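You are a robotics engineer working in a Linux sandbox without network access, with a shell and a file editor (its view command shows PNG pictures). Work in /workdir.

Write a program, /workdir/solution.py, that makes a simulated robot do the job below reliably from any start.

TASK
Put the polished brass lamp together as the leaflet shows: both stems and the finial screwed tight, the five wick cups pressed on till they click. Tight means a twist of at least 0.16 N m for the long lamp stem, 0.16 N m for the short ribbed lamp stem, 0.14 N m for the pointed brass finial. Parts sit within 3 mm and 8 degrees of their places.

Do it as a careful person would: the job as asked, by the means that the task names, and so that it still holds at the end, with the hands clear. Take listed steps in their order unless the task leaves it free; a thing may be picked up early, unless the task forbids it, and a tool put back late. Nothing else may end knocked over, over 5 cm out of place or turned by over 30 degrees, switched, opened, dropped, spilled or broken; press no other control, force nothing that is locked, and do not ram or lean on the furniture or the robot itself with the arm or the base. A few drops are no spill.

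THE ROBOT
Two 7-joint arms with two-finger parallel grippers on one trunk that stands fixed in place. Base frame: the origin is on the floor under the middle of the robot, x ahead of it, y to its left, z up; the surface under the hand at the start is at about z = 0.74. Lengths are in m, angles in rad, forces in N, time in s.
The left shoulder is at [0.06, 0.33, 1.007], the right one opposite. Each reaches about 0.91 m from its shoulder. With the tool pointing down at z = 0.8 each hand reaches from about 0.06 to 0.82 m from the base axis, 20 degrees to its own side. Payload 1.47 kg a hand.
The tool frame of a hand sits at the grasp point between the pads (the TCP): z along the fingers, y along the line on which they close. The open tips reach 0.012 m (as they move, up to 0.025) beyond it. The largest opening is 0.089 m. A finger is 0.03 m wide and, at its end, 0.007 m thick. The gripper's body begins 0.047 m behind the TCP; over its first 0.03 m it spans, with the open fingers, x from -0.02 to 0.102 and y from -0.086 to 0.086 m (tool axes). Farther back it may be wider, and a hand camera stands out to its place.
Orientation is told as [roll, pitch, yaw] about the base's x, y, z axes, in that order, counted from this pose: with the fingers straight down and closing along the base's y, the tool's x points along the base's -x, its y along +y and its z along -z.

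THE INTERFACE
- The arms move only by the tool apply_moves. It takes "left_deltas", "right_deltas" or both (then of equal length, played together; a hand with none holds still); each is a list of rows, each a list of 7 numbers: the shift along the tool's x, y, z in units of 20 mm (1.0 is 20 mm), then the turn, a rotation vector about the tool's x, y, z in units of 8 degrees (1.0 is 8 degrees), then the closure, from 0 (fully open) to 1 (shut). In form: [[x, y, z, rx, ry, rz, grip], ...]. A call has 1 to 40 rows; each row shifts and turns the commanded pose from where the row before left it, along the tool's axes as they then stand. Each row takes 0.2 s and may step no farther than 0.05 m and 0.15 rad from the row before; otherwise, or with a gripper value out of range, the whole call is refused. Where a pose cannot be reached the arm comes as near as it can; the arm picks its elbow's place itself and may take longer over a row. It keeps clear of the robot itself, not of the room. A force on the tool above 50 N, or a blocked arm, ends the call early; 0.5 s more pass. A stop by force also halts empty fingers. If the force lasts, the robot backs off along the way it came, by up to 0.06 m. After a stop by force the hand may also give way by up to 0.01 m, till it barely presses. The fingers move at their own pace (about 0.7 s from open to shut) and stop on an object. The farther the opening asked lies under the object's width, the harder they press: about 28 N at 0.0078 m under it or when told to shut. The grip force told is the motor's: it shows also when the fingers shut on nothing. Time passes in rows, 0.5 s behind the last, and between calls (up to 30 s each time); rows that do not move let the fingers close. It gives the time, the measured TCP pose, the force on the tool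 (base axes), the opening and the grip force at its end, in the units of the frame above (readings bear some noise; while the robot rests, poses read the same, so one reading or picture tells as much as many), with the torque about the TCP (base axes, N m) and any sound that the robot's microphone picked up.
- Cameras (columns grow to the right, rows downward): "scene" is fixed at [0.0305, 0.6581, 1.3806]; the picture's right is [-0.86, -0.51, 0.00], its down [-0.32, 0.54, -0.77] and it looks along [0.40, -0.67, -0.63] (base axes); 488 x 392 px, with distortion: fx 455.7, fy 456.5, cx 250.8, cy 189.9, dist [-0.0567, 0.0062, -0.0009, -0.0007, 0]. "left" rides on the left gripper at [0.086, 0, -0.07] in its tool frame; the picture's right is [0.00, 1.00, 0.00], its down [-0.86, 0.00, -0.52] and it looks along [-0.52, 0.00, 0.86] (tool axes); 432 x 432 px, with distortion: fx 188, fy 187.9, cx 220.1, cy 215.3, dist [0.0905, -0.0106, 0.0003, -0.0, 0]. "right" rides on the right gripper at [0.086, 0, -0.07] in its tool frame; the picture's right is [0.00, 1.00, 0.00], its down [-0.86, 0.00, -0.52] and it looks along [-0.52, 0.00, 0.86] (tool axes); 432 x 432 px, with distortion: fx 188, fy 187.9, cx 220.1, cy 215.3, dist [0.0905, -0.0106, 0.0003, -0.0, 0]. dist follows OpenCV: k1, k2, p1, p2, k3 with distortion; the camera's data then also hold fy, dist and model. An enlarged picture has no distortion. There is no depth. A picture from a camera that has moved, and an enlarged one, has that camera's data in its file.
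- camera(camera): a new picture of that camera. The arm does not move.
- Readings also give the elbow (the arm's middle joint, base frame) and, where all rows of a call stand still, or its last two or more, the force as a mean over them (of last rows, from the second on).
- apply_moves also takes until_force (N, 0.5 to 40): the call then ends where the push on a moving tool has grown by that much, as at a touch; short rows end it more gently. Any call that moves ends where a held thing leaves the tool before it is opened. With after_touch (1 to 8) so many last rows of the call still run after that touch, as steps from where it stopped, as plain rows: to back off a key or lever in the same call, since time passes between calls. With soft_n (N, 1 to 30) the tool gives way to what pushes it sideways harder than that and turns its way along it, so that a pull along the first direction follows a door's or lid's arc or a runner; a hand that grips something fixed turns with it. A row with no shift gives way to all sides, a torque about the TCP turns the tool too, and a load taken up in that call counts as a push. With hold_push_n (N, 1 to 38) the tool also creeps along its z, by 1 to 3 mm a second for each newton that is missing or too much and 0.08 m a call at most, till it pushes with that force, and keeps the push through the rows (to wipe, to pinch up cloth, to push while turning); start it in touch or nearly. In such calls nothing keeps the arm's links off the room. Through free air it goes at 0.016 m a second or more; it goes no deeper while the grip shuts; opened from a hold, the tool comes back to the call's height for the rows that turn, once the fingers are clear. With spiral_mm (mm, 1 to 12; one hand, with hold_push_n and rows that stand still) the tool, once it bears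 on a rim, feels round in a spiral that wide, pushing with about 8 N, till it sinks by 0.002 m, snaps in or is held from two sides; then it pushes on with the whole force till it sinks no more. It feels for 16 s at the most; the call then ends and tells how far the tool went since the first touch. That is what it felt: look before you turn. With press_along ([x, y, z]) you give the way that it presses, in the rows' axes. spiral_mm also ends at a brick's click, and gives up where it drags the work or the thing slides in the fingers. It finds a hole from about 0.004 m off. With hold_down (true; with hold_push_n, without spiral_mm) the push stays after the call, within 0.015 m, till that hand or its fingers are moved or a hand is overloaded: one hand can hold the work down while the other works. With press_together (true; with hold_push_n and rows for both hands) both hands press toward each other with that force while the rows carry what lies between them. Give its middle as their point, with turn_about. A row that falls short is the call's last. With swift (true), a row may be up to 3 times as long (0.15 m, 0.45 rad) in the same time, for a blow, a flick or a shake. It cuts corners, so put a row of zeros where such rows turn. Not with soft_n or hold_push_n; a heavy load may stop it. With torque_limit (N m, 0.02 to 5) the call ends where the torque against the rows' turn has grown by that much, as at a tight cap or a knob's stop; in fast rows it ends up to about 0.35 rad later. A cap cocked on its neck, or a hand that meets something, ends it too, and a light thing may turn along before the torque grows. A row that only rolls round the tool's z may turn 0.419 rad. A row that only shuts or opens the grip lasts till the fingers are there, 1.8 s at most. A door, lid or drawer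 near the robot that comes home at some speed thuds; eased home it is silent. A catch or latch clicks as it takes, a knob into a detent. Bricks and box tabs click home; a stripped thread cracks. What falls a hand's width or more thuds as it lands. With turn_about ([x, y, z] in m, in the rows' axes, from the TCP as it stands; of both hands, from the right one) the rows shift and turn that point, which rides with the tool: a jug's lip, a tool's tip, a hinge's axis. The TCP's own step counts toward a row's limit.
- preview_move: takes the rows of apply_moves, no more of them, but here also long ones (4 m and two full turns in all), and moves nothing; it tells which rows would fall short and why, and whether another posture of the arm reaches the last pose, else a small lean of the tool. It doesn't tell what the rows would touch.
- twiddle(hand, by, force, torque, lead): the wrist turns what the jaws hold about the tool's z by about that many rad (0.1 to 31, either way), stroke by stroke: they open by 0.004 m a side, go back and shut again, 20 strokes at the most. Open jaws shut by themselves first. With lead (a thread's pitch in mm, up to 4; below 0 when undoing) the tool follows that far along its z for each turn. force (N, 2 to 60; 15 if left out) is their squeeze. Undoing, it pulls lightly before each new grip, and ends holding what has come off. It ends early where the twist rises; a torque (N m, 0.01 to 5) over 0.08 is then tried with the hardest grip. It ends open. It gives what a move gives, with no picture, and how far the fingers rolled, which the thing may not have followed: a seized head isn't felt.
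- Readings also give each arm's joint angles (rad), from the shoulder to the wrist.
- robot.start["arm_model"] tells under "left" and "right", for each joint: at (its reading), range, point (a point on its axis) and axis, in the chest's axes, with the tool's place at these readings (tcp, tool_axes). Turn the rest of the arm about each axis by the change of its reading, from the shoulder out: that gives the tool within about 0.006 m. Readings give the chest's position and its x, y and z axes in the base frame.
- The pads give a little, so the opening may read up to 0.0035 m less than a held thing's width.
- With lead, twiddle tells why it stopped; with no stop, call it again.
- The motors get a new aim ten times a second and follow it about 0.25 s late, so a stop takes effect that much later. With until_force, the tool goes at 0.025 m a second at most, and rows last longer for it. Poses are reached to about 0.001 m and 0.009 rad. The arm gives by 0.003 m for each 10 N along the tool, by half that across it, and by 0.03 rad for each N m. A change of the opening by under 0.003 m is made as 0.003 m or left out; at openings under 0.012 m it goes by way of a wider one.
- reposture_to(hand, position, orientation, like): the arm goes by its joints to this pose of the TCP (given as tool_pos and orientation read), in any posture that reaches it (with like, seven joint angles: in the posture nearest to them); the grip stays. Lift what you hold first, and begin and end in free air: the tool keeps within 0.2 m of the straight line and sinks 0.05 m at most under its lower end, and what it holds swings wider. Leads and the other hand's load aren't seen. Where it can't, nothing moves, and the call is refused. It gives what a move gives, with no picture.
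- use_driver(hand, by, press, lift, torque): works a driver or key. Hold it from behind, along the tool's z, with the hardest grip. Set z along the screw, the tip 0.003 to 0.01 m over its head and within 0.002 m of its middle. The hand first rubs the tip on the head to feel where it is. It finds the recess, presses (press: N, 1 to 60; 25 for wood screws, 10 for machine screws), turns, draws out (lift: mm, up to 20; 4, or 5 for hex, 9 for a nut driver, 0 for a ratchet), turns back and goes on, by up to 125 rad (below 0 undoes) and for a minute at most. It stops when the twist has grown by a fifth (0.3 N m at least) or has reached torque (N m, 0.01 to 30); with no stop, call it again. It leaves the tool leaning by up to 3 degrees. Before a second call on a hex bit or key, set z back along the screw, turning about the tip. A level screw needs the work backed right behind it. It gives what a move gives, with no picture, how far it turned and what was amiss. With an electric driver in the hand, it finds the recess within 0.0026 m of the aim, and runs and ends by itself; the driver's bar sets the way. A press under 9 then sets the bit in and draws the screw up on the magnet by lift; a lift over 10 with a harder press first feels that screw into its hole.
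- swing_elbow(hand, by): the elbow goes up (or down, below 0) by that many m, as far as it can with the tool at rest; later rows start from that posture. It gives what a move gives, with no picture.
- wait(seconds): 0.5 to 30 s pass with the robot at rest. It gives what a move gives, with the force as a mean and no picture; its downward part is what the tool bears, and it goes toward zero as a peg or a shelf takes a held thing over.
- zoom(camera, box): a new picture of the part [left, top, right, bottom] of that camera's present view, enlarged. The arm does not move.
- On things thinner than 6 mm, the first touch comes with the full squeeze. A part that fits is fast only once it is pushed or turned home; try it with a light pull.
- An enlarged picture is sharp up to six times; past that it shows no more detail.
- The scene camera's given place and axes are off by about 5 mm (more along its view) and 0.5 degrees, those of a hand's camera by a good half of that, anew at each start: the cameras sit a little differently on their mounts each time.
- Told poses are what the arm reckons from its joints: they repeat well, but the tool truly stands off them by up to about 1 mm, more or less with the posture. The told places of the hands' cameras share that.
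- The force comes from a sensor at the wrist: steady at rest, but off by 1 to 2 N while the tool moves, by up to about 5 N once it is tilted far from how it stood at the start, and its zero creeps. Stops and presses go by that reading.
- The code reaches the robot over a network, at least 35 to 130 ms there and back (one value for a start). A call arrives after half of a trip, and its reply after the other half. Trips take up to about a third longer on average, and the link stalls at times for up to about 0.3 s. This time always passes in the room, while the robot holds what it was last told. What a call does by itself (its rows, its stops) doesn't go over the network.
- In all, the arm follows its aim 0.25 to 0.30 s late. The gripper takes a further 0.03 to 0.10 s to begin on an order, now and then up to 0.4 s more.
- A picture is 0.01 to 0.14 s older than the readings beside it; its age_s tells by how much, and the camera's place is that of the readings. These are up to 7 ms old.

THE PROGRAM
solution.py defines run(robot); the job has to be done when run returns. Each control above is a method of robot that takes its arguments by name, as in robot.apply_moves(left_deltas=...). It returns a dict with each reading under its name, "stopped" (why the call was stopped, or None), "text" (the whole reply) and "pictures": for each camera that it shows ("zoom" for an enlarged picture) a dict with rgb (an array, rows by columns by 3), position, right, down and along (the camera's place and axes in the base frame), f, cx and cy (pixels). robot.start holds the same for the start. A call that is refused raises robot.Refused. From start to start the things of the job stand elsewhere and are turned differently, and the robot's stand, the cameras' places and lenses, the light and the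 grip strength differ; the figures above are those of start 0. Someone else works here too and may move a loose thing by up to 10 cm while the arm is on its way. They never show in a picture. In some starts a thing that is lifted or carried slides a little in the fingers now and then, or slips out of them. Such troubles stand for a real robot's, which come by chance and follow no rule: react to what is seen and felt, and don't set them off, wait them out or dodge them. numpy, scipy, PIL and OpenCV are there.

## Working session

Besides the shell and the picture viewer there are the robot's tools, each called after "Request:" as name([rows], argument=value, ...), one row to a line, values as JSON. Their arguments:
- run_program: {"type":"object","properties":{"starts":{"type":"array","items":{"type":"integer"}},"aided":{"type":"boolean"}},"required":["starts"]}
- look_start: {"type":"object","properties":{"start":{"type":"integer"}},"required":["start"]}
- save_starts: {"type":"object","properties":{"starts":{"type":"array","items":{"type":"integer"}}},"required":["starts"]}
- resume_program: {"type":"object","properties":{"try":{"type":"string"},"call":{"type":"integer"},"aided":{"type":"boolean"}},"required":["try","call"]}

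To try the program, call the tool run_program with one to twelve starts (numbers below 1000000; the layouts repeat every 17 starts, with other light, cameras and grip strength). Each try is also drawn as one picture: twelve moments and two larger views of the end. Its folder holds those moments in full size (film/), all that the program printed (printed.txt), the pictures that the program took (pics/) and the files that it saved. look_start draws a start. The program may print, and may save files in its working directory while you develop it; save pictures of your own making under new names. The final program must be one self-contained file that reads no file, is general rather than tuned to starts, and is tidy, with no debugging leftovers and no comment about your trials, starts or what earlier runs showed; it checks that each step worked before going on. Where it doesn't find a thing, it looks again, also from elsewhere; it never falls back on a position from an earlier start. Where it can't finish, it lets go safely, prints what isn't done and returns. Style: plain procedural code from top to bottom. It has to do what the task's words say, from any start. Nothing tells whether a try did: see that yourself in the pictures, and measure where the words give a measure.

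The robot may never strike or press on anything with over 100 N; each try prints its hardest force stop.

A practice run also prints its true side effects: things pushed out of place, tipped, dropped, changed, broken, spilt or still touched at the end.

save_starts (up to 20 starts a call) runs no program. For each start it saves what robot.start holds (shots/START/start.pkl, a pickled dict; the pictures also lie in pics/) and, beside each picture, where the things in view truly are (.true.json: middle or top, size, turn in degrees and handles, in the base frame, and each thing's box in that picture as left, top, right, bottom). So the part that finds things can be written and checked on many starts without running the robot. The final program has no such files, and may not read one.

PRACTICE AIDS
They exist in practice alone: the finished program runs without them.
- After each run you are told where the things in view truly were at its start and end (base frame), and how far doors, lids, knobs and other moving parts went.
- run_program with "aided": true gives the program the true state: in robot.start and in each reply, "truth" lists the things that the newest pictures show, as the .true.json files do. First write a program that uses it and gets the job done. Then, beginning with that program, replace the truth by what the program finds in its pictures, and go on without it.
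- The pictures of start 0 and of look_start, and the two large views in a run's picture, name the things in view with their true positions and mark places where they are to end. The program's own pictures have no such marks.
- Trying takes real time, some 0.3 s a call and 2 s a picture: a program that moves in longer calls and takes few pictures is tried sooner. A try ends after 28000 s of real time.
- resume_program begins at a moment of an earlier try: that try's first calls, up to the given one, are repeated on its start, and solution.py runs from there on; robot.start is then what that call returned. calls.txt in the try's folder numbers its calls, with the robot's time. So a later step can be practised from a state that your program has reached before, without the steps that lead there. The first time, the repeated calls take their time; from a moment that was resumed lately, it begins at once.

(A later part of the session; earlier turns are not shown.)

```bash
cd /workdir/dev; cat s2_see.py s3_find.py
```

```text
# ---------------------------------------------------------------- pictures

CAMERA_PLACE = np.array([0.086, 0.0, -0.07])
CAMERA_AXES = np.array([[0.0, 1.0, 0.0], [-0.856, 0.0, -0.517], [-0.517, 0.0, 0.856]])
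WOOD_COLOUR = np.array([0.22, 0.33])
BRASS_YELLOW = 0.58


def colours(rgb):
    """Redness and yellowness of each pixel; neither depends on how bright the light is."""
    soft = cv2.GaussianBlur(rgb.astype(np.float32), (0, 0), 0.8) + 6
    return np.log(soft[..., 0] / soft[..., 1]), np.log(soft[..., 1] / soft[..., 2]), soft


def colour_cast(rgb):
    red, yellow, soft = colours(rgb)
    wood = (abs(red - WOOD_COLOUR[0]) < 0.13) & (abs(yellow - WOOD_COLOUR[1]) < 0.15) & (soft[..., 1] > 70)
    if wood.sum() < 1000:
        return np.zeros(2)
    return np.array([np.median(red[wood]), np.median(yellow[wood])]) - WOOD_COLOUR


def make_view(hand, picture, width):
    """Sorts the pixels of an undistorted picture into brass, background and unknown."""
    view = Record(hand=hand, told_place=np.array(picture["position"]), f=picture["f"],
                  told_axes=np.array([picture["right"], picture["down"], picture["along"]]),
                  lens=np.array([[picture["f"], 0, picture["cx"]], [0, picture["f"], picture["cy"]], [0, 0, 1]]))
    aim_view(view)
    red, yellow, soft = colours(picture["rgb"])
    red, yellow = red - state.cast[hand][0], yellow - state.cast[hand][1]
    brass = (yellow > BRASS_YELLOW) & (soft[..., 0] > 28)
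    view.blue = np.uint8(np.minimum(soft[..., 2], 255))
    view.cue = np.int16(16 * (soft[..., 1] - np.exp(BRASS_YELLOW + state.cast[hand][1]) * soft[..., 2]))
    view.felt = (red > 0.36) & (yellow < 0.2) & (soft[..., 0] > 40)
    view.wood = (abs(red - WOOD_COLOUR[0]) < 0.1) & (abs(yellow - WOOD_COLOUR[1]) < 0.12) & (soft[..., 0] > 60)
    patches, count = ndimage.label(~brass & (soft[..., 1] > 195) & (red < 0.13))
    rim = ndimage.grey_dilation(patches, size=9) * (patches == 0)
    on_brass = np.bincount(rim[brass], minlength=count + 1) > 0.3 * np.bincount(rim.ravel(), minlength=count + 1)
    whole = cv2.morphologyEx(np.uint8(brass | (on_brass[patches] & (patches > 0))), cv2.MORPH_CLOSE,
                             cv2.getStructuringElement(cv2.MORPH_ELLIPSE, (7, 7)))
    view.glare = ndimage.binary_fill_holes(whole) & ~brass & ~view.felt
    view.label = brass.astype(np.uint8)
    view.hidden = picture["rgb"].max(2) == 0
    view.hidden = cv2.morphologyEx(view.hidden.astype(np.uint8), cv2.MORPH_OPEN, np.ones((9, 9), np.uint8))
    view.hidden = cv2.dilate(view.hidden, np.ones((5, 5), np.uint8))
    tip = tip_reach(width)
    boxes = [box_corners((-0.03, 0.02), (-0.1, 0.1), (-0.07, -0.043))]
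    for side in (-1, 1):
        boxes.append(box_corners((-0.018, 0.018), side * (width / 2 + np.array([-0.001, 0.016])), (-0.03, tip + 0.003)))
        boxes.append(box_corners((-0.018, 0.018), side * (width / 2 + np.array([-0.012, 0.045])), (-0.05, tip - 0.04)))
    for box in boxes:
        seen = (box - CAMERA_PLACE) @ CAMERA_AXES.T @ view.lens.T
        cv2.fillConvexPoly(view.hidden, cv2.convexHull(np.int32(seen[:, :2] / seen[:, 2:])), 1)
    view.hidden = view.hidden > 0
    view.label[view.glare | view.hidden] = UNKNOWN
    return view


def aim_view(view):
    """Corrects the told pose of the camera by what is known of its mount."""
    mount = state.mount[view.hand]
    view.place = view.told_place + mount[:3] @ view.told_axes
    view.axes = rot(mount[3:]).T @ view.told_axes
    view.matrix = view.lens @ view.axes


def stitch(tiles, f):
    """Joins enlarged pictures from one camera pose into one wide picture."""
    cx, cy, size = 1.05 * f, 1.05 * f, (int(2.1 * f), int(1.45 * f))
    canvas = np.zeros((size[1], size[0], 3), np.uint8)
    for tile in tiles:
        scale = f / tile["f"]
        warp = np.array([[scale, 0, cx - scale * tile["cx"]], [0, scale, cy - scale * tile["cy"]]])
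        part = cv2.warpAffine(tile["rgb"], warp, size, borderMode=cv2.BORDER_REPLICATE)
        inside = cv2.warpAffine(np.ones(tile["rgb"].shape[:2], np.uint8), warp, size, flags=cv2.INTER_NEAREST)
        fresh = (inside > 0) | ((cv2.dilate(inside, np.ones((9, 9), np.uint8)) > 0) & (canvas.max(2) == 0))
        canvas[fresh] = part[fresh]
    return {**tiles[0], "rgb": canvas, "f": f, "cx": cx, "cy": cy}


def project(view, points):
    seen = (points - view.place) @ view.matrix.T
    depth = np.maximum(seen[..., 2], 0.01)
    return seen[..., :2] / depth[..., None], depth


def sample(image, pixels, outside, smooth=False):
    return cv2.remap(image, pixels.astype(np.float32), None, cv2.INTER_LINEAR if smooth else cv2.INTER_NEAREST,
                     borderMode=cv2.BORDER_CONSTANT, borderValue=outside)


def in_sight(view, point):
    pixel, depth = project(view, point)
    column, row = np.round(pixel).astype(int)
    rows, columns = view.label.shape
    return 0 <= column < columns and 0 <= row < rows and depth > 0.03 and not view.hidden[row, column]


# ---------------------------------------------------------------- fitting outlines

def draw(view, thing, shift=0.0):
    """The silhouette of a thing: its mask, the mask's corner in the picture, and the corners of its pieces."""
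    points = corners_of(thing) + shift
    pixels = project(view, points)[0]
    size = np.array(view.label.shape[::-1])
    corner = np.clip(pixels.min(0) - 4, 0, size - 1).astype(int)
    far = np.clip(pixels.max(0) + 5, corner + 1, size).astype(int)
    mask = np.zeros((far - corner)[::-1], np.uint8)
    fine = np.int32((pixels - corner) * 16)
    hulls = []
    for start, end in zip(thing.shape.ends, thing.shape.ends[1:]):
        hulls.append(start + cv2.convexHull(fine[start:end], returnPoints=False).ravel())
        cv2.fillConvexPoly(mask, fine[hulls[-1]], 1, shift=4)
    return mask, corner, points, pixels, hulls


def window(image, mask, corner):
    return image[corner[1]:corner[1] + mask.shape[0], corner[0]:corner[0] + mask.shape[1]]


def rim_of(view, thing, shift):
    """Evenly spaced points on the edge of a silhouette, with their pixels and outward directions."""
    mask, corner, points, pixels, hulls = draw(view, thing, shift)
    first = np.concatenate(hulls)
    second = np.concatenate([np.append(hull[1:], hull[0]) for hull in hulls])
    along = pixels[second] - pixels[first]
    length = np.hypot(along[:, 0], along[:, 1]) + 1e-9
    total = np.cumsum(length)
    marks = np.arange(0, total[-1], 0.0015 * view.f / project(view, middle_of(thing))[1])
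    k = np.searchsorted(total, marks)
    share = (1 - (total[k] - marks) / length[k])[:, None]
    points = points[first[k]] * (1 - share) + points[second[k]] * share
    pixels, depth = project(view, points)
    outward = along[k, ::-1] * [1, -1] / length[k, None]
    free = sample(mask, (pixels + 2 * outward - corner)[None], 1)[0] == 0
    return points[free], pixels[free], outward[free], depth[free]


def find_edges(view, pixels, outward, reach):
    """How many pixels outward of each rim point the brass ends; NaN where no edge is within reach."""
    steps = np.arange(-reach - 1, reach + 2)
    label = sample(view.label, pixels[:, None] + steps[:, None] * outward[:, None], UNKNOWN)
    inner, outer = label == BRASS, label == BACKGROUND
    edge = inner[:, :-3] & inner[:, 1:-2] & outer[:, 2:-1] & outer[:, 3:]
    places = steps[1:-2] + 0.5
    offset = places[np.where(edge, abs(places), 1e3).argmin(1)]
    near = offset[:, None] + np.arange(-2.5, 3)
    cue = sample(view.cue, pixels[:, None] + near[..., None] * outward[:, None], 0, smooth=True) / 16
    level = np.clip((cue - cue[:, -1:]) / np.maximum(cue[:, :1] - cue[:, -1:], 1), 0, 1)
    offset = offset - 3 + level.sum(1)
    centre = slice(reach - 1, reach + 4)
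    judged = (label[:, centre] != UNKNOWN).all(1) & ~inner[:, reach + 1:reach + 5].all(1)
    blue = sample(view.blue, pixels[:, None] + (offset[:, None] + np.arange(0, 8))[..., None] * outward[:, None], 0)
    glaring = blue[:, :4].max(1) > 1.15 * blue[:, 5:].max(1) + 10.0
    return np.where(edge.any(1) & ~glaring, offset, np.nan), judged & ~glaring


def fit(thing, views, spread, slack=0.0006, reach=0.006, frame=np.eye(3)):
    """Moves a copy of the thing until its outline meets the edges of the brass in all views.

    spread tells how far it may shift along and turn about the axes of frame; slack, how far each
    camera may stand off its pose. The copy tells the share of its rim that was met (match), the
    length of that rim (seen) and where each view alone would put its middle (sightings).
    """
    start, thing = thing, copy_of(thing)
    views = [view for view in views if in_sight(view, middle_of(thing))] or views
    extra = np.zeros((len(views), 3))
    stiffness = np.diag(1 / np.concatenate([spread, np.tile([slack, slack, 0.0002], len(views))]))
    stiffness[:3, :3] = stiffness[:3, :3] @ frame.T
    stiffness[3:6, 3:6] = stiffness[3:6, 3:6] @ frame.T
    for reach in np.geomspace(reach, 0.0015, 5 + int(reach / 0.0015)):
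        middle = middle_of(thing)
        rows = [stiffness]
        gaps = [-stiffness @ np.concatenate([middle - middle_of(start), rotvec(thing.R @ start.R.T), extra.ravel()])]
        met, judged_count, weights = 0, 0, np.zeros(len(views))
        for k, view in enumerate(views):
            shift = extra[k, :2] @ view.axes[:2]
            points, pixels, outward, depth = rim_of(view, thing, shift)
            if len(points) == 0:
                continue
            offset, judged = find_edges(view, pixels, outward, int(reach * view.f / depth.mean()) + 3)
            normal = outward @ view.matrix[:2] - (outward * pixels).sum(1)[:, None] * view.matrix[2]
            scale = np.linalg.norm(normal, axis=1)
            normal /= scale[:, None]
            gap = offset * depth / scale - extra[k, 2]
            found = np.isfinite(gap)
            close = found & (abs(np.nan_to_num(gap)) < 0.0004 + 0.5 * depth / scale)
            met, judged_count, weights[k] = met + close.sum(), judged_count + (judged | close).sum(), close.sum()
            block = np.zeros((found.sum(), len(stiffness)))
            block[:, :3] = normal[found]
            block[:, 3:6] = np.cross(points[found] - shift - middle, normal[found])
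            block[:, 6 + 3 * k:8 + 3 * k] = normal[found] @ view.axes[:2].T
            block[:, 8 + 3 * k] = 1
            weight = 1 / np.sqrt(1 + (gap[found] / (0.3 * reach)) ** 2) / 0.0006
            rows.append(block * weight[:, None])
            gaps.append(gap[found] * weight)
        rows, gaps = np.vstack(rows), np.concatenate(gaps)
        step = np.linalg.solve(rows.T @ rows, rows.T @ gaps)
        thing.R = rot(step[3:6]) @ thing.R
        thing.p = middle + step[:3] - thing.R @ thing.shape.middle
        extra += step[6:].reshape(-1, 3)
    thing.match, thing.seen = met / max(judged_count, 1), met * 0.0015
    thing.sightings = [Record(view=view, shift=more[:2] @ view.axes[:2], growth=more[2], weight=weight)
                       for view, more, weight in zip(views, extra, weights)]
    return thing


# ---------------------------------------------------------------- finding the parts

FREE = [0.008, 0.008, 0.008, 0.3, 0.3, 0.3]
LEVEL = [0.008, 0.008, 0.0002, 0.002, 0.002, 0.3]
# Where along its axis a part is thickest.
WAIST = {"long": 0.039, "short": 0.028, "finial": 0.0235, "cup": 0.02, "bead": 0.01}
THICKNESS = {"foot": 0.066, "dish": 0.062, "bowl": 0.036}


def overhead(view, image, height):
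    """Lays a mask of the picture out on the map, as if all that it shows lay at this height."""
    cells = np.column_stack([[0, MAP_CELL, 0], [MAP_CELL, 0, 0], np.append(MAP_CORNER, height) - view.place])
    flat = cv2.warpPerspective(image.astype(np.uint8), view.matrix @ cells, MAP_SIZE[::-1],
                               flags=cv2.INTER_NEAREST | cv2.WARP_INVERSE_MAP)
    steep = np.zeros(MAP_SIZE, np.uint8)
    row, column = to_cells(view.place)
    cv2.circle(steep, (int(column), int(row)), int(1.7 * (view.place[2] - height) / MAP_CELL), 1, -1)
    return flat & steep


def disc(radius):
    size = 2 * int(round(radius / MAP_CELL)) + 1
    return cv2.getStructuringElement(cv2.MORPH_ELLIPSE, (size, size))


def largest_patch(mask):
    patches = ndimage.label(mask)[0]
    return (patches == np.bincount(patches[patches > 0], minlength=2).argmax()) & (patches > 0)


def map_ground(views):
    """Maps the bare table, the felt board, and whatever else stands there, such as the leaflet."""
    top = state.table_height + BOARD_THICKNESS
    felt = sum(overhead(view, view.felt & ~view.hidden, top) for view in views)
    wood = sum(overhead(view, view.wood & ~view.hidden, state.table_height) for view in views)
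    felt = largest_patch(cv2.morphologyEx(np.uint8(felt > 2 * wood), cv2.MORPH_OPEN, disc(0.004)))
    board = np.zeros(MAP_SIZE, np.uint8)
    if felt.any():
        cv2.fillConvexPoly(board, np.int32(cv2.boxPoints(cv2.minAreaRect(cv2.findNonZero(np.uint8(felt)))).round()), 1)
    brass = sum(overhead(view, (view.label == BRASS) | view.glare, state.table_height) for view in views)
    looks = sum(overhead(view, ~view.hidden, state.table_height) for view in views)
    bare = cv2.morphologyEx(np.uint8(wood > 0.3 * looks), cv2.MORPH_OPEN, disc(0.004)) | board
    bare = largest_patch(cv2.morphologyEx(bare, cv2.MORPH_CLOSE, disc(0.006)))
    gaps, count = ndimage.label(cv2.morphologyEx(np.uint8(~bare), cv2.MORPH_OPEN, disc(0.02)))
    other = (ndimage.mean(brass > 0.5 * looks, gaps, np.arange(count + 1)) < 0.4)[gaps] & (gaps > 0)
    other = cv2.morphologyEx(np.uint8(other), cv2.MORPH_CLOSE, disc(0.03)) > 0
    state.table = ~other
    # What is neither table, board nor brass counts as a steep bank that rises away from the robot.
    other[:to_cells([0.4, 0])[0]] = False
    behind = np.cumsum(np.cumsum(other, axis=0) > 0, axis=0) * MAP_CELL
    bank = np.where(behind > 0, np.minimum(0.02 + 2.2 * behind, 0.28), 0)
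    state.table &= behind == 0
    set_ground(state.table_height + BOARD_THICKNESS * board, bank)


def set_ground(floor, bank):
    state.floor, state.bank = floor, bank
    state.ground = np.maximum(ndimage.maximum_filter(floor, 3), state.table_height + ndimage.maximum_filter(bank, 7))
    state.wide_ground = ndimage.maximum_filter(state.ground, int(2 * LINK_RADIUS / MAP_CELL))


def cover(view, things, margin=0.002):
    """The pixels that these things take up."""
    taken = np.zeros(view.label.shape, np.uint8)
    for thing in things:
        mask, corner = draw(view, thing)[:2]
        window(taken, mask, corner)[...] |= mask
    size = 2 * int(margin * view.f / (view.place[2] - state.table_height) + 1) + 1
    return cv2.dilate(taken, np.ones((size, size), np.uint8)) > 0


def explained(thing, views):
    """The area of brass, not yet taken, that a thing accounts for, less a fine for background inside it."""
    shifts = {id(sighting.view): sighting.shift for sighting in getattr(thing, "sightings", [])}
    area = 0.0
    for view in views:
        mask, corner = draw(view, thing, shifts.get(id(view), 0.0))[:2]
        area += float((window(view.worth, mask, corner) * mask).sum()) * (project(view, thing.p)[1] / view.f) ** 2
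    return area


def guesses(kind, point, views):
    """The likeliest ways in which a part of this kind could rest with its thickest place above the point."""
    turns = np.arange(6) * FIFTH / 6 if len(state.shapes[kind].pieces) > 6 and kind not in WAIST else [0]
    ways = [(0, 0, turns, 2)]
    if kind in WAIST:
        ways.append((LYING_TILT[kind], WAIST[kind], np.arange(16) * np.pi / 8, 6 if kind == "cup" else 3))
    if kind in ("cup", "dish", "bowl", "ring"):
        ways.append((np.pi, 0, turns, 1))
    for tilt, waist, turns, count in ways:
        things = []
        for angle in turns:
            R = rot(UP * angle) @ rot([0, tilt, 0])
            things.append(new_thing(kind, point - waist * R[:, 2], R))
            things[-1].p[2] += state.floor[to_cells(point)] - corners_of(things[-1])[:, 2].min()
        yield from sorted(things, key=lambda thing: -explained(thing, views))[:count]


def recognise(point, thickness, views, kinds, slack):
    """The part that best accounts for the brass around the point, or None."""
    views = sorted([view for view in views if in_sight(view, point)], key=lambda view: norm(view.place - point))[:5]
    best = None
    for kind in kinds:
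        if not 0.45 < thickness / THICKNESS.get(kind, 0.015) < 2.2:
            continue
        for guess in guesses(kind, point, views[:3]):
            thing = fit(guess, views, FREE, slack, reach=0.008)
            if thing.match < 0.4 or thing.seen < 0.04:
                continue
            thing = fit(thing, views, FREE, slack, reach=0.003)
            sunk = state.table_height - corners_of(thing)[:, 2].min() > 0.003 + 2 * slack
            thing.area = explained(thing, views) * thing.match * (1 if thing.R[2, 2] > -0.7 else 0.9)
            if thing.match > 0.65 and not sunk and thing.area > (best.area if best else 1e-4):
                best = thing
    return best


def settle_level(thing, views, slack):
    """Refits a part that stands flat on the board or the table as standing exactly so."""
    level = min((state.table_height, state.table_height + BOARD_THICKNESS), key=lambda z: abs(z - thing.p[2]))
    if tilt_of(thing) > 0.15 or abs(level - thing.p[2]) > 0.005:
        return copy_of(thing, level=False)
    guess = copy_of(thing, p=np.append(middle_of(thing)[:2], level), R=rot(UP * yaw_of(thing)))
    flat = fit(guess, views, LEVEL, slack, reach=0.003)
    return copy_of(flat, level=True) if flat.seen > 0.9 * thing.seen else copy_of(thing, level=False)


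def find_things(views, known, kinds, slack):
    """Parts of these kinds in the views, beside the known ones."""
    found, tried = [], np.zeros(MAP_SIZE, np.uint8)
    height = state.table_height + 0.02
    for view in views:
        view.taken = cover(view, known)
    while True:
        votes, looks = 0, 0
        for view in views:
            brass = ((view.label == BRASS) | view.glare) & ~view.taken & ~view.hidden
            view.worth = brass.astype(np.int8) - 2 * (view.label == BACKGROUND).astype(np.int8)
            votes = votes + overhead(view, brass, height)
            looks = looks + overhead(view, ~view.hidden & ~view.taken, height)
        unexplained = (votes > 0.6 * looks) & state.table & (tried == 0)
        thickness = cv2.distanceTransform(np.uint8(unexplained), cv2.DIST_L2, 5) * MAP_CELL
        if thickness.max() < 0.007:
            return found
        row, column = np.unravel_index(cv2.GaussianBlur(thickness, (0, 0), 1.5).argmax(), MAP_SIZE)
        point = np.append(MAP_CORNER + MAP_CELL * np.array([row, column]), height)
        thing = recognise(point, thickness.max(), views, kinds, slack)
        cv2.circle(tried, (int(column), int(row)), int(thickness.max() / MAP_CELL) + 1, 1, -1)
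        if thing:
            found.append(settle_level(fit(thing, views, FREE, slack, reach=0.004), views, slack))
            for view in views:
                view.taken |= cover(view, found[-1:], 0.002 + slack)


def calibrate(things, views):
    """Finds how the cameras sit on their mounts, so that all views agree on where the things are."""
    index = {id(view): k for k, view in enumerate(views)}
    sightings = [(k, index[id(s.view)], s.view.axes @ (middle_of(thing) + s.shift - s.view.place))
                 for k, thing in enumerate(things) for s in thing.sightings if s.weight > 40]
    which, where, rays = (np.array(column) for column in zip(*sightings))
    middles = np.array([middle_of(thing) for thing in things])
    flat = [k for k, thing in enumerate(things) if thing.level]
    above_table = np.array([middles[k, 2] - state.table_height for k in flat])

    def misfit(x):
        mounts, table = dict(zip(HANDS, x[:12].reshape(2, 6))), x[12]
        moved, wobble = np.split(x[13:].reshape(-1, 3), [len(things)])
        places = np.array([view.told_place + mounts[view.hand][:3] @ view.told_axes for view in views]) + wobble
        axes = np.array([rot(mounts[view.hand][3:]).T @ view.told_axes for view in views])
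        seen = np.einsum("nij,nj->ni", axes[where], (middles + moved)[which] - places[where])
        off = seen[:, :2] - rays[:, :2] * seen[:, 2:] / rays[:, 2:]
        return np.concatenate([off.ravel() / 0.0003, wobble.ravel() / 0.0005, [table / 0.001],
                               x[:12] / np.tile([0.003, 0.003, 0.006] + [0.006] * 3, 2),
                               ((middles + moved)[flat, 2] - above_table - TABLE_HEIGHT - table) / 0.0004,
                               moved.ravel() / 0.02])

    x = least_squares(misfit, np.zeros(13 + 3 * len(things) + 3 * len(views)), loss="soft_l1", f_scale=2.0,
                      x_scale=0.001).x
    state.mount, state.table_height = dict(zip(HANDS, x[:12].reshape(2, 6))), TABLE_HEIGHT + x[12]
    for view in views:
        aim_view(view)
    note('calib', len(rays), np.sqrt(np.mean(misfit(x)[:2*len(rays)]**2))*0.3, mm(x[:13]))
```

```bash
cd /workdir/dev; cat s5_look.py dev_tail.py mock.py build.sh ed.py lg; ls ../runs | head -60
```

```text
# ---------------------------------------------------------------- looking

# Places of the left hand from which to survey the table: x, y, z, yaw, lean. The right hand mirrors them.
STATIONS = [(0.32, 0.31, 1.04, 0.5, 0.0), (0.31, 0.09, 1.04, 0.0, 0.0), (0.54, 0.12, 1.05, 0.2, 0.0),
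            (0.47, 0.14, 1.04, np.pi, 0.0), (0.5, 0.32, 1.05, -np.pi / 2, -0.3)]


def zoom(hand, box):
    return state.robot.zoom(camera=hand, box=[float(edge) for edge in box])["pictures"]["zoom"]


def panorama(hand):
    """A sharp, wide view of all that the hand's camera sees beside the fingers."""
    size = state.robot.start["pictures"][hand]["rgb"].shape[1] / 3
    tiles = [zoom(hand, np.array([i, j, i + 1, j + 1]) * size) for j in range(2) for i in range(3)]
    picture = stitch(tiles, 560.0)
    if hand not in state.cast:
        state.cast[hand] = colour_cast(picture["rgb"])
    return make_view(hand, picture, opening_of(hand))


def close_up(hand, thing, margin):
    """An enlarged view of a thing and a margin around it."""
    camera = state.robot.start["pictures"][hand]
    p, R = pose_of(hand)
    seen = ((corners_of(thing) - p) @ R - CAMERA_PLACE) @ CAMERA_AXES.T
    flat = seen[:, :2] / np.maximum(seen[:, 2:], 0.02)
    flat *= 1 + camera["dist"][0] * np.minimum((flat ** 2).sum(1), 2)[:, None]
    pixels, size = flat * camera["f"] + [camera["cx"], camera["cy"]], camera["rgb"].shape[1]
    half = np.clip(np.ptp(pixels, axis=0).max() / 2 + margin * camera["f"] / seen[:, 2].mean(), size / 12, size / 2)
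    centre = np.clip((pixels.min(0) + pixels.max(0)) / 2, half, size - half)
    view = make_view(hand, zoom(hand, [*(centre - half), *(centre + half)]), opening_of(hand))
    if state.held[hand] and thing.kind != state.held[hand].kind:
        load = cover(view, [in_world(hand, state.held[hand])], 0.008)
        view.hidden |= load
        view.label[load] = UNKNOWN
    return view


def in_world(hand, held):
    p, R = pose_of(hand)
    return copy_of(held, p=p + R @ held.p, R=R @ held.R)


def in_tool(pose, thing):
    return copy_of(thing, p=(thing.p - pose[0]) @ pose[1], R=pose[1].T @ thing.R)


def absence(thing, views):
    """The share of a thing's silhouette, without its outermost millimetre, that shows background."""
    bare, whole = 0, 0
    for view in views:
        mask, corner = draw(view, thing)[:2]
        size = 2 * int(min(0.001 * view.f / project(view, middle_of(thing))[1], 9) + 0.5) + 1
        inner = cv2.erode(mask, cv2.getStructuringElement(cv2.MORPH_ELLIPSE, (size, size))) > 0
        bare += (window(view.label, mask, corner)[inner] == BACKGROUND).sum()
        whole += (~window(view.hidden, mask, corner)[inner]).sum()
    return bare / whole if whole > 50 else 0.0


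def survey_views(hand):
    take_turn(hand)
    for x, y, z, yaw, lean in STATIONS:
        goals = [(np.array([x, SIDE[hand] * y, z + more]), tool_frame(SIDE[hand] * (yaw + aside), lean))
                 for more in (0, 0.06) for aside in (0, 0.4, -0.4)]
        if travel(hand, goals) is not None:
            pause(hand, 1)
            yield panorama(hand)


def views_around(hand, place, height, count):
    """Wide views of a place from several sides."""
    take_turn(hand)
    views, yaw = [], split_frame(pose_of(hand)[1])[0]
    way = -np.sign(winding_of(hand)) or 1
    for k in range(count):
        goals = [(np.append(place[:2], state.table_height + height + more) - back * heading(angle), tool_frame(angle))
                 for more, back in ((0, 0.02), (0.07, 0.05), (0, 0.13), (0.16, 0.02))
                 for angle in yaw + way * k * 2 * np.pi / max(count, 3) + np.array([0, 0.5, -0.5])]
        if travel(hand, goals) is not None:
            pause(hand, 1)
            views.append(panorama(hand))
    return views


def still_needed():
    mounted = [part.kind for part in state.mounted]
    return {kind: count - mounted.count(kind) for kind, count in COUNTS.items() if count > mounted.count(kind)}


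def missing():
    loose = [thing.kind for thing in state.loose] + [held.kind for held in state.held.values() if held]
    return [kind for kind, count in still_needed().items() if loose.count(kind) < count]


def keep_best(things):
    """No more parts of a kind than there can be; the earlier ones in the list are preferred."""
    return [thing for kind, count in still_needed().items() for thing in [t for t in things if t.kind == kind][:count]]


def first_survey():
    """Finds the ground and the parts, and on the way how the cameras sit on their mounts."""
    views = [view for hand in HANDS for view in survey_views(hand)]
    map_ground(views)
    plain = find_things(views, [], ["foot", "dish", "bowl", "cup", "bead"], 0.003)
    plain = [thing for thing in plain if thing.level and thing.match > 0.7]
    if len(plain) < 2:
        raise Stuck("the parts were not found")
    calibrate(plain, views)
    map_ground(views)
    things = sorted(find_things(views, [], list(COUNTS), 0.001), key=lambda thing: -thing.match)
    state.loose = keep_best(things)
    middle = np.mean([thing.p for thing in state.loose], axis=0)
    for hand in HANDS[::-1]:
        views += views_around(hand, np.array([middle[0], middle[1] + SIDE[hand] * 0.08]), 0.18, 3)
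    for _ in range(2):
        state.loose = [settle_level(fit(thing, views, FREE, 0.0015, 0.004), views, 0.0015) for thing in state.loose]
        calibrate([thing for thing in state.loose if thing.match > 0.7], views)
    state.loose = [settle_level(fit(thing, views, FREE, reach=0.003), views, 0.0006) for thing in state.loose]
    state.loose = [thing for thing in state.loose if thing.match > 0.6]
    take_stock(views)
    state.surveyed = True


def locate_lamp(views, radius=0.0):
    """Refits the lamp as it now stands, searching within the radius if it isn't where it was."""
    lamp = state.lamp
    kinds = [part.kind for part in state.mounted]
    count = 1 if "ring" not in kinds else 4 if kinds.count("cup") in (0, 5) else 20
    shifts = [np.array([x, y, 0]) for x in np.arange(-3, 4) * 0.035 for y in np.arange(-3, 4) * 0.035]
    for shift in sorted([shift for shift in shifts if norm(shift) <= radius], key=norm):
        best = fit(copy_of(lamp, p=lamp.p + shift), views, [0.03, 0.03] + LEVEL[2:], 0.0003, 0.02 if radius else 0.006)
        if best.match < 0.8 and absence(best, views) < 0.2:
            turned = [copy_of(best, R=rot(UP * k * FIFTH / 4) @ best.R) for k in range(count)]
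            best = max([best] + [fit(guess, views, LEVEL, 0.0003, 0.01) for guess in turned], key=lambda t: t.seen)
        best = fit(best, views, LEVEL, 0.0003, 0.002)
        note('lamp', mm(best.p - lamp.p)[:2], 'yaw', yaw_of(best) - yaw_of(lamp), 'm', best.match, best.seen, 'abs', absence(best, views), err(best))
        if best.match > 0.55 and best.seen > 0.1 and absence(best, views) < 0.08:
            state.lamp = copy_of(best, p=np.append(best.p[:2], lamp.p[2]), R=rot(UP * yaw_of(best)), sightings=[])
            return True
    return False


def take_stock(views):
    """Brings the list of loose parts up to date with what the views show."""
    if state.lamp and absence(state.lamp, views) > 0.1:
        locate_lamp(views, 0.13)
    kept = [thing for thing in state.loose if absence(thing, views) < 0.2]
    found = find_things(views, kept + [state.lamp] * bool(state.lamp), list(still_needed()), 0.001)
    seen = [thing for thing in kept if any(in_sight(view, middle_of(thing)) for view in views)]
    unseen = [thing for thing in kept if all(thing is not other for other in seen)]
    state.loose = [copy_of(thing, sightings=[]) for thing in keep_best(seen + found + unseen)]
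    for foot in [thing for thing in state.loose if thing.kind == "foot" and thing.level]:
        state.loose = [thing for thing in state.loose if thing is not foot]
        state.lamp, state.mounted = foot, [new_thing("foot", np.zeros(3), np.eye(3))]
    note('stock', [(t.kind, middle_of(t), round(np.degrees(tilt_of(t))), t.level, t.match) for t in (found if len(kept) < 14 else state.loose)], 'missing', missing())


def nearest_hand(place):
    return "left" if place[1] > 0 else "right"


def search(place):
    """Looks again around the place and, if something is still missing, all over the table."""
    if not state.surveyed:
        return
    if place is not None:
        hand = nearest_hand(place) if abs(place[1]) > 0.1 or all(state.parked.values()) else \
            HANDS[state.parked["left"]]
        views = views_around(hand, place, 0.24, 2)
        if views:
            take_stock(views)
    for hand in sorted(HANDS, key=lambda hand: state.parked[hand]):
        if missing():
            views = list(survey_views(hand))
            if views:
                take_stock(views)




# ---- development shim
import pickle as _pk, time as _time, traceback as _tb, gzip as _gz
np.set_printoptions(precision=3, suppress=True, linewidth=250)
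_LOG = open('dev.txt', 'w')
_NAMES = {'wide drip dish':'dish','brass bead':'bead','five-armed lamp ring':'ring','five-lipped oil bowl':'bowl','long lamp stem':'long','short ribbed lamp stem':'short','small wick cup':'cup','pointed brass finial':'finial','brass lamp foot':'foot'}
def _fmt(a):
    if isinstance(a, (float, np.floating)): return '%.3g' % round(a, 3) if abs(a) < 100 else '%.0f' % a
    if isinstance(a, np.ndarray): return '[' + ' '.join(_fmt(float(x)) for x in a.ravel()) + ']'
    if isinstance(a, (list, tuple)): return '(' + ', '.join(map(_fmt, a)) + ')'
    if isinstance(a, dict): return '{' + ', '.join('%s:%s' % (k, _fmt(v)) for k, v in a.items()) + '}'
    return str(a)
def mm(a): return np.round(np.asarray(a) * 1e3, 1)
def note(*a):
    print('%d/%d' % (getattr(state, 'reading', {}).get('clock', 0), _N[0]), *map(_fmt, a), file=_LOG, flush=True)
_N, _T = [0], [[]]
def err(thing):
    ts = [t for t in _T[0] if _NAMES.get(t['name']) == thing.kind]
    if not ts: return ''
    m = thing.p + thing.R @ SHAPES[thing.kind].middle
    t = min(ts, key=lambda t: norm(m - t['centre']))
    return 'ERR%s t%d/%d' % (_fmt(mm(m - t['centre'])), round(np.degrees(tilt_of(thing))), t.get('tilt', -1))
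def snap(tag):
    d = {k: v for k, v in vars(state).items() if k not in ('robot', 'shapes', 'ground', 'wide_ground')}
    strip = lambda t: t and Record(**{**vars(t), 'sightings': [], 'shape': None if t.shape is state.shapes[t.kind] else t.shape})
    d['loose'] = [strip(t) for t in state.loose]; d['mounted'] = [strip(t) for t in state.mounted]; d['lamp'] = strip(state.lamp)
    d['held'] = {h: strip(t) for h, t in state.held.items()}
    d['reading'] = {k: v for k, v in state.reading.items() if k != 'pictures'}
    d['floor'] = state.floor.astype(np.float32); d['bank'] = state.bank.astype(np.float32)
    _pk.dump(d, _gz.open('snap_%04d_%s.gz' % (_N[0], tag), 'wb', 1))
def _snapping(name):
    inner = globals()[name]
    def outer(*a, **k):
        snap(name); return inner(*a, **k)
    globals()[name] = outer
for _name in ('lay_out', 'mount', 'search'): _snapping(_name)
class _Spy:
    def __init__(s, robot): s._r = robot; s.start = robot.start; s.Refused = robot.Refused; s._f = open('calls.pkl', 'wb'); _pk.dump(('start', {}, dict(robot.start)), s._f)
    def __getattr__(s, name):
        def f(**kw):
            _N[0] += 1
            try: r = getattr(s._r, name)(**kw)
            except s.Refused as e:
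                _N[0] -= 1; note('REFUSED', name, str(e)[:200]); raise
            q = dict(r)
            if q.get('truth'): _T[0] = q['truth']
            if q.get('pictures'): q['pictures'] = {k: {**p, 'rgb': cv2.imencode('.png', p['rgb'])[1]} for k, p in q['pictures'].items()}
            _pk.dump((name, kw, q), s._f); s._f.flush()
            snd = [v for k, v in r.items() if 'sound' in k or 'microphone' in k or 'hear' in k]
            if snd and snd[0]: note('SOUND', snd)
            return r
        return f
_run = run
def run(robot):
    t0 = _time.time()
    try: _run(_Spy(robot))
    except Exception: note(_tb.format_exc()); raise
"""Runs the planner on a kinematic stand-in for the robot, from a snapshot."""
import sys,time,gzip,pickle,glob
import numpy as np
from replay import restore
FILES=['s1_base.py','s2_see.py','s3_find.py','s4_move.py','s5_look.py','s6_work.py','s7_lamp.py']
np.set_printoptions(precision=2,suppress=True,linewidth=200)
def load():
    g={'note':lambda *a:None,'mm':lambda a:0,'err':lambda t:'','snap':lambda t:0}
    for f in FILES: exec(compile(open('/workdir/dev/'+f).read(),f,'exec'),g)
    return g
def read(path):
    return pickle.load((gzip.open if path.endswith('gz') else open)(path,'rb'))
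class Mock:
    class Refused(Exception): pass
    def __init__(s,g,log):
        s.g=g; s.st=g['state']; s.log=log; s.width=0.03; s.t=0
        s.q={h:np.array(s.st.reading[h+'_joint angles']) for h in g['HANDS']}
        s.cmd={h:g['posture'](h,s.q[h])[:2] for h in g['HANDS']}; s.w={h:s.st.reading[h+'_grip_width'] for h in g['HANDS']}
        s.st.reading.update(s.reply())
    def short(s,m):
        if s.t>getattr(s,'ts',-99)+60: s.log(m); s.ts=s.t
    def reply(s,stopped=None):
        r={'stopped':stopped,'text':'','clock':s.t}
        for h in s.q:
            p,R=s.g['posture'](h,s.q[h])[:2]; M=R@s.g['FINGERS_DOWN'].T
            r[h+'_tool_pos']=p; r[h+'_orientation']=[np.arctan2(M[2,1],M[2,2]),-np.arcsin(M[2,0]),np.arctan2(M[1,0],M[0,0])]
            r[h+'_joint angles']=s.q[h]; r[h+'_grip_width']=s.w[h]; r[h+'_wrist_force']=[0,0,0]; r[h+'_ft_torque']=[0,0,0]
        return r
    def apply_moves(s,**k):
        g=s.g
        for h in s.q:
            for row in k.get(h+'_deltas',[]):
                p,R=s.cmd[h]; row=np.array(row); s.t+=0.2
                assert np.linalg.norm(row[:3])*0.02<=0.0501 and np.linalg.norm(row[3:6])*np.radians(8)<=(0.15 if abs(row[[3,4]]).max()>1e-9 else 0.419),row
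                for f in (0.5,1):
                    pose=(p+R@row[:3]*0.02*f,R@g['rot'](row[3:6]*np.radians(8)*f))
                    q=s.q[h]
                    for _ in range(8):
                        P,Q,pts,ax=g['posture'](h,q); e=np.concatenate([pose[0]-P,g['rotvec'](pose[1]@Q.T)])
                        if np.linalg.norm(e)<1e-5: break
                        J=np.vstack([np.cross(ax,P-pts).T,ax.T]); q=q+J.T@np.linalg.solve(J@J.T+1e-6*np.eye(6),e)
                    lim=s.st.arms[h].range
                    if np.linalg.norm(e)>1e-3 or (q<lim[:,0]).any() or (q>lim[:,1]).any(): s.short(f'!SHORT {h} {q}')
                    s.q[h]=q
                s.cmd[h]=pose; s.w[h]=s.width if row[6]>0.99 else 0.089*(1-row[6])
        s.t+=0.7
        return s.reply()
    def preview_move(s,**k): return {}
    def reposture_to(s,hand,position,orientation,like):
        g=s.g; q=np.array(like,float); pose=(np.array(position),g['rot']([0,0,orientation[2]])@g['FINGERS_DOWN'])
        for _ in range(30):
            P,Q,pts,ax=g['posture'](hand,q); e=np.concatenate([pose[0]-P,g['rotvec'](pose[1]@Q.T)])
            J=np.vstack([np.cross(ax,P-pts).T,ax.T]); q=q+0.5*np.linalg.pinv(J)@e
        s.q[hand]=q; s.cmd[hand]=pose; s.t+=3; s.log('~'+hand[0]+(str(q) if abs(q-like).max()>0.3 else ''))
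        return s.reply()
def setup(path,log=print):
    g=load(); restore(g,read(path)); st=g['state']; st.robot=m=Mock(g,log)
    st.loose=[t for t in st.loose]
    g['look_closely']=lambda hand,thing:thing
    g['look_at_load']=lambda hand,*a:st.held[hand]
    g['close_up']=lambda *a:None; g['locate_lamp']=lambda *a,**k:True; g['search']=lambda place:None
    pick=g['pick']
    def pick2(hand,thing,grasp):
        m.width=grasp.width
        log('%s%s:%s%s'%(hand[0],'',thing.kind,'' if grasp.slant==0 else '(t%.1f s%.2f f%d d%.0f)'%(g['tilt_of'](thing),grasp.slant,grasp.flip,grasp.depth*1e3)))
        return pick(hand,thing,grasp)
    g['pick']=pick2
    sd=g['set_down']
    def sd2(*a,**k):
        r=sd(*a,**k); t=st.loose[-1]; log('>%s%s'%(t.p[:2],'' if t.level else 'LYING') if r else '>FAIL'); return r
    g['set_down']=sd2
    def lower(hand,seated,stud,enough):
        g['glide'](hand,g['raised'](seated,0.0)); return True
    g['lower_onto']=lower; g['press_on']=lambda *a:True; g['absence']=lambda *a:0; st.sounds=''; st.surveyed=True
    def screw(hand,seated):
        g['roll'](hand,g['winding_of'](hand)+1.0,0.41); return True
    g['screw_in']=screw
    g['print']=lambda *a:log('!'+' '.join(map(str,a)))
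    return g
def job(path):
    out=[]; g=setup(path,out.append); t=time.process_time()
    try:
        g['assemble']()
    except g['Stuck'] as e: out.append('!STUCK '+str(e))
    except Exception:
        import traceback; out.append(traceback.format_exc())
    return '%s cpu %.0f robot %.0f: '%(path.split('/')[-2],time.process_time()-t,g['state'].robot.t)+' '.join(out)[:1500]
if __name__=='__main__':
    from multiprocessing import Pool
    with Pool(2) as p:
        for r in p.imap(job,sys.argv[1:]): print(r,flush=True)
#!/bin/bash
cd /workdir/dev; cat s1_base.py s2_see.py s3_find.py s4_move.py s5_look.py s6_work.py s7_lamp.py dev_tail.py > ../solution.py; python3 -m py_compile ../solution.py && wc -l ../solution.py
def sub(f,a,b,n=1):
    s=open(f).read(); assert s.count(a)>=1,(f,a); open(f,'w').write(s.replace(a,b) if n==0 else s.replace(a,b,n))
def func(f,name,new):
    """Replaces a top-level function."""
    import re
    s=open(f).read(); m=re.search(r'^def %s\(.*?(?=^\S|\Z)'%name,s[:],re.S|re.M)
    i=s.index('def %s('%name) if s.startswith('def %s('%name) else s.index('\ndef %s('%name)+1
    j=re.search(r'^\S',s[i+4:].split('\n',1)[1],re.M)
    head=len(s[i:].split('\n',1)[0])+1
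    end=i+head+j.start() if j else len(s)
    open(f,'w').write(s[:i]+(new.strip('\n')+('\n\n\n' if j else '\n') if new.strip() else '')+s[end:])
#!/bin/bash
# lg run from to [exclude-regex]: the dev log between two call numbers
awk -F'[/ ]' -v a=$2 -v b=$3 '$2>=a && $2<=b' /workdir/runs/$1/dev.txt | grep -v "^[0-9/]* \(${4:-XXXX}\)" | cut -c1-${W:-200}
002_start7
003_start0
004_start0
005_start17
006_start17
006_start34
006_start51
006_start68
007_start17
007_start68
008_start68
009_start68
010_start68
011_start0
011_start1
011_start2
011_start3
011_start4
011_start5
011_start6
011_start7
011_start8
012_start17
013_start18
013_start19
013_start20
013_start21
014_start21
014_start22
014_start23
014_start24
014_start25
014_start26
014_start27
014_start28
014_start29
```

```bash
cd /workdir/dev; W=170 ./lg 014_start23 0 700 'lamp\|load\|reposture\|absence\|stroke\|twist\|calib' | head -120
```

```text
143/166 stock ((dish, [0.491 0.344 0.761], 0, True, 0.965), (bead, [0.327 0.15 0.761], 0, True, 0.986), (bead, [0.249 -0.02 0.761], 0, True, 0.982), (long, [0.619 0.238 0
143/166 PICK left short [0.323 0.06 0.765] t 1.63 s 1.19 1 d 0.01 0.006
155/172 close [0.3 -0.2 0] ax 0.008 m 0.767 0.119 abs 0.01 ERR[-0.1 0.9 -0.5] t94/93
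162/176 gripped 27.6  [-0.2 0.1 -0.2] [0.2 0 0.1]
165/181 preview ((left hand would fall short, row 4, 7 (row 4: the arm would meet the other arm; short by 0.01 m and 0.105 rad; no clear posture reaches the last pose fro
165/182 SET DOWN [0.36 0.476 0.739] (2.75, [0.002 1.15 -0])
178/191 down True [-0.1 -0.1 3.7]
187/197 PICK right cup [0.511 -0.025 0.764] t 0
197/203 close [0.5 -0.2 -0] ax 0 m 0.821 0.104 abs 0.001 ERR[0.6 0.2 -0.8] t0/0
204/207 gripped 34.7  [0.1 -0.3 -0.7] [0 0.3 0.3]
207/212 SET DOWN [0.48 -0.148 0.751] (0, [0.004 -0.002 0])
214/220 down True [0.1 -0 -0]
217/223 PICK left long [0.619 0.238 0.754] t 1.58 s 1.24 1 d 0.012 0.006
232/232 close [-0.1 -0.2 0.2] ax 0.019 m 0.949 0.249 abs 0 ERR[-0.2 1.1 -0.9] t92/91
240/237 gripped 29.7  [-0.3 0.2 0.2] [0.1 -0.2 0.4]
243/242 SET DOWN [0.6 0.26 0.739] (-1.57, [-0.004 1.24 0])
254/249 down True [0.8 -0.2 0.8]
257/252 PICK right finial [0.568 -0.079 0.751] t 2.04 s 2.04 -1 d 0.012 0.003
275/262 close [0 -0.4 0.1] ax 0.008 m 0.915 0.112 abs 0 ERR[-0.1 0 -2.2] t116/116
284/270 gripped 26.2  [-0.2 -0.6 -0.6] [-0.5 0.3 0]
287/275 SET DOWN [0.504 -0.316 0.739] (0.38, [0.001 -0.074 0])
304/284 down True [-0 0.7 -3]
307/287 PICK right cup [0.428 -0.236 0.754] t 1.11 s 0.506 1 d 0.012 0.003
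313/293 close [0.4 -0.6 0.1] ax 0.003 m 1 0.122 abs 0 ERR[-0.1 -0.6 -1.1] t63/64
321/299 gripped 34.3  [-0.5 -0.4 0.1] [0 0.1 -0.2]
324/304 SET DOWN [0.384 -0.172 0.751] (2.36, [0 0.503 -0])
332/312 down True [0.2 -0.8 1.8]
335/315 PICK right finial [0.504 -0.315 0.75] t 2.04 s 2.04 1 d 0.012 0
341/321 close [-10.3 2.6 0] ax 0.034 m 0.865 0.124 abs 0.006 ERR[-1.4 -0.5 -3.2] t117/90
351/329 gripped 26.2  [-0.5 -0.5 -0.6] [0.2 0.6 0.1]
354/334 SET DOWN [0.48 -0.292 0.739] (-1.19, [0.006 -0.407 0])
363/342 down True [-0.2 -0.1 1.4]
374/349 PICK right finial [0.48 -0.292 0.754] t 2.04 s 2.04 1 d 0.012 0
381/355 close [1.3 -4.3 -0.1] ax 0.007 m 0.833 0.12 abs 0.01 ERR[0.2 0.5 0] t117/90
388/359 gripped 26.2  [-0.4 -0.2 0.2] [-0.6 0 0.3]
391/364 SET DOWN [0.48 -0.292 0.739] (-1.2, [0.004 -0.017 0])
396/371 down True [0 0.7 1.5]
400/374 PICK right finial [0.48 -0.291 0.754] t 2.04 s 2.04 1 d 0.012 0
403/380 close [1.9 1 -0.1] ax 0.008 m 0.867 0.128 abs 0.008 ERR[-0.1 0.7 0.3] t117/90
412/387 gripped 26.9  [-0.1 0.3 0.1] [-0.1 0.3 0.4]
415/392 SET DOWN [0.48 -0.292 0.739] (-1.2, [0.009 -0.009 0])
421/399 down True [0.2 -0 1.4]
424/402 PICK right finial [0.48 -0.292 0.754] t 2.03 s 2.03 1 d 0.012 0
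427/407 close [-6.4 -2.4 -0.1] ax 0.011 m 0.821 0.117 abs 0.009 ERR[-0.1 0.7 1.2] t117/90
436/414 gripped 26.2  [0.5 -0.1 0.9] [-0.1 0.3 0.4]
439/419 SET DOWN [0.48 -0.292 0.739] (-1.2, [0.001 -0.463 0])
446/427 down True [-0.3 0.2 1.6]
449/430 PICK right finial [0.48 -0.292 0.754] t 2.04 s 2.04 1 d 0.012 0
453/436 close [2.2 -6.9 -0.1] ax 0.008 m 0.832 0.119 abs 0.01 ERR[-0.1 0.2 0.3] t117/90
462/443 gripped 26.2  [0.3 -0.6 0.6] [-0.3 0.1 0.3]
465/448 SET DOWN [0.48 -0.292 0.739] (-1.21, [0.005 -0.013 0])
471/455 down True [0.6 -0.1 1.3]
474/458 PICK right finial [0.481 -0.292 0.754] t 2.04 s 2.04 1 d 0.012 0
477/464 close [-0.3 0.7 -0.1] ax 0.004 m 0.847 0.124 abs 0.007 ERR[-0.7 0.6 1.2] t117/90
487/472 gripped 26.2  [0.2 0.7 0.4] [-0.6 0.2 0]
490/477 SET DOWN [0.48 -0.292 0.739] (-1.2, [0.003 -0.005 0])
496/484 down True [0.2 -0.3 1.1]
499/487 PICK right finial [0.48 -0.292 0.754] t 2.03 s 2.03 1 d 0.012 0
501/492 close [-0.4 0.2 -0.1] ax 0.003 m 0.835 0.122 abs 0.008 ERR[-0.2 1.1 0.9] t117/90
508/496 gripped 26.2  [0.1 -0.1 -0.3] [0.3 0.5 0.3]
511/501 SET DOWN [0.48 -0.292 0.739] (-1.21, [0.001 -0.009 0])
516/507 down True [0 0 0.9]
519/510 PICK right finial [0.48 -0.292 0.754] t 2.03 s 2.03 1 d 0.012 0
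522/516 close [-0.4 0.4 -0.1] ax 0.002 m 0.888 0.13 abs 0.007 ERR[-0.3 0.4 0.5] t116/90
530/521 gripped 26.2  [0.3 0.1 0.7] [-0.3 -0.1 0]
532/526 SET DOWN [0.48 -0.292 0.739] (-1.21, [-0.006 -0.007 0])
538/533 down True [0 0.6 2.3]
541/536 PICK right finial [0.48 -0.291 0.755] t 2.03 s 2.03 1 d 0.012 0
544/541 close [-0.4 0.7 -0.1] ax 0.003 m 0.835 0.122 abs 0.009 ERR[-0.4 1.4 1.9] t116/90
550/545 gripped 26.2  [0.2 0 -0.2] [-0.4 0.1 0.4]
553/550 SET DOWN [0.48 -0.292 0.739] (-1.22, [0.004 -0.006 0])
560/557 down True [0.3 0.4 1.7]
564/560 PICK right finial [0.48 -0.292 0.754] t 2.03 s 2.03 1 d 0.012 0
566/565 close [-0.2 0.5 -0.1] ax 0.002 m 0.845 0.123 abs 0.009 ERR[0 0.8 1.2] t117/90
574/571 gripped 26.2  [0.3 0.3 -0.4] [-0.1 0.1 0.3]
577/576 SET DOWN [0.48 -0.292 0.739] (-1.21, [-0.002 -0.013 0])
582/582 down True [0.1 -0.1 1.8]
585/585 PICK right finial [0.48 -0.292 0.755] t 2.03 s 2.03 1 d 0.012 0
588/590 close [-0.4 0.5 -0.1] ax 0.009 m 0.835 0.122 abs 0.01 ERR[-0.3 1.5 1.4] t117/90
596/595 gripped 26.2  [0 0 0] [0.7 -0.1 0.9]
599/600 SET DOWN [0.48 -0.292 0.739] (-1.21, [0.001 -0.005 0])
604/606 down True [0.1 -0.4 2]
607/609 PICK left dish [0.491 0.344 0.761] t 0.003
618/618 close [0.2 0.1 0.3] ax 0.002 m 0.95 0.173 abs 0 ERR[1.1 1.3 -0.2] t0/0
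627/625 gripped 23.4  [-0.3 0.2 -0.6] [-0.3 0.8 1.6]
643/639 lowered 1.6 of 48 [0.3 0.2] [0.4 -0.6 -1.7]
643/639 PUT dish True
646/642 PICK left bead [0.327 0.15 0.761] t 0
650/648 close [-0.2 -0.2 0] ax 0 m 1 0.099 abs 0 ERR[-0.3 0.5 -0.6] t0/0
659/655 gripped 31.1  [-0.1 -0.5 -0.1] [-0.2 -0.2 0.4]
671/666 lowered -0.4 of 28 [0.2 -0.6] [-0.4 0 0.8]
671/666 PUT bead True
674/669 PICK left long [0.601 0.26 0.8] t 0
680/675 close [-0.4 0.7 0.1] ax 0.001 m 0.934 0.106 abs 0 ERR[-0.6 0.5 -0.7] t0/0
687/679 gripped 27.6  [0 -0.1 -0] [-0.7 -1.4 0.2]
700/693 lowered 5.6 of 8 [0.3 -0.6] [-0.2 -1 -2.2]
708/694 first stroke 4.86 False [0.6 2.1 -2.2] [0.04 -0.07 0.01] idle [-0.3 -0.4 -2.6]
710/696 pull True 0 [1.4 1.6 -5.9]
```

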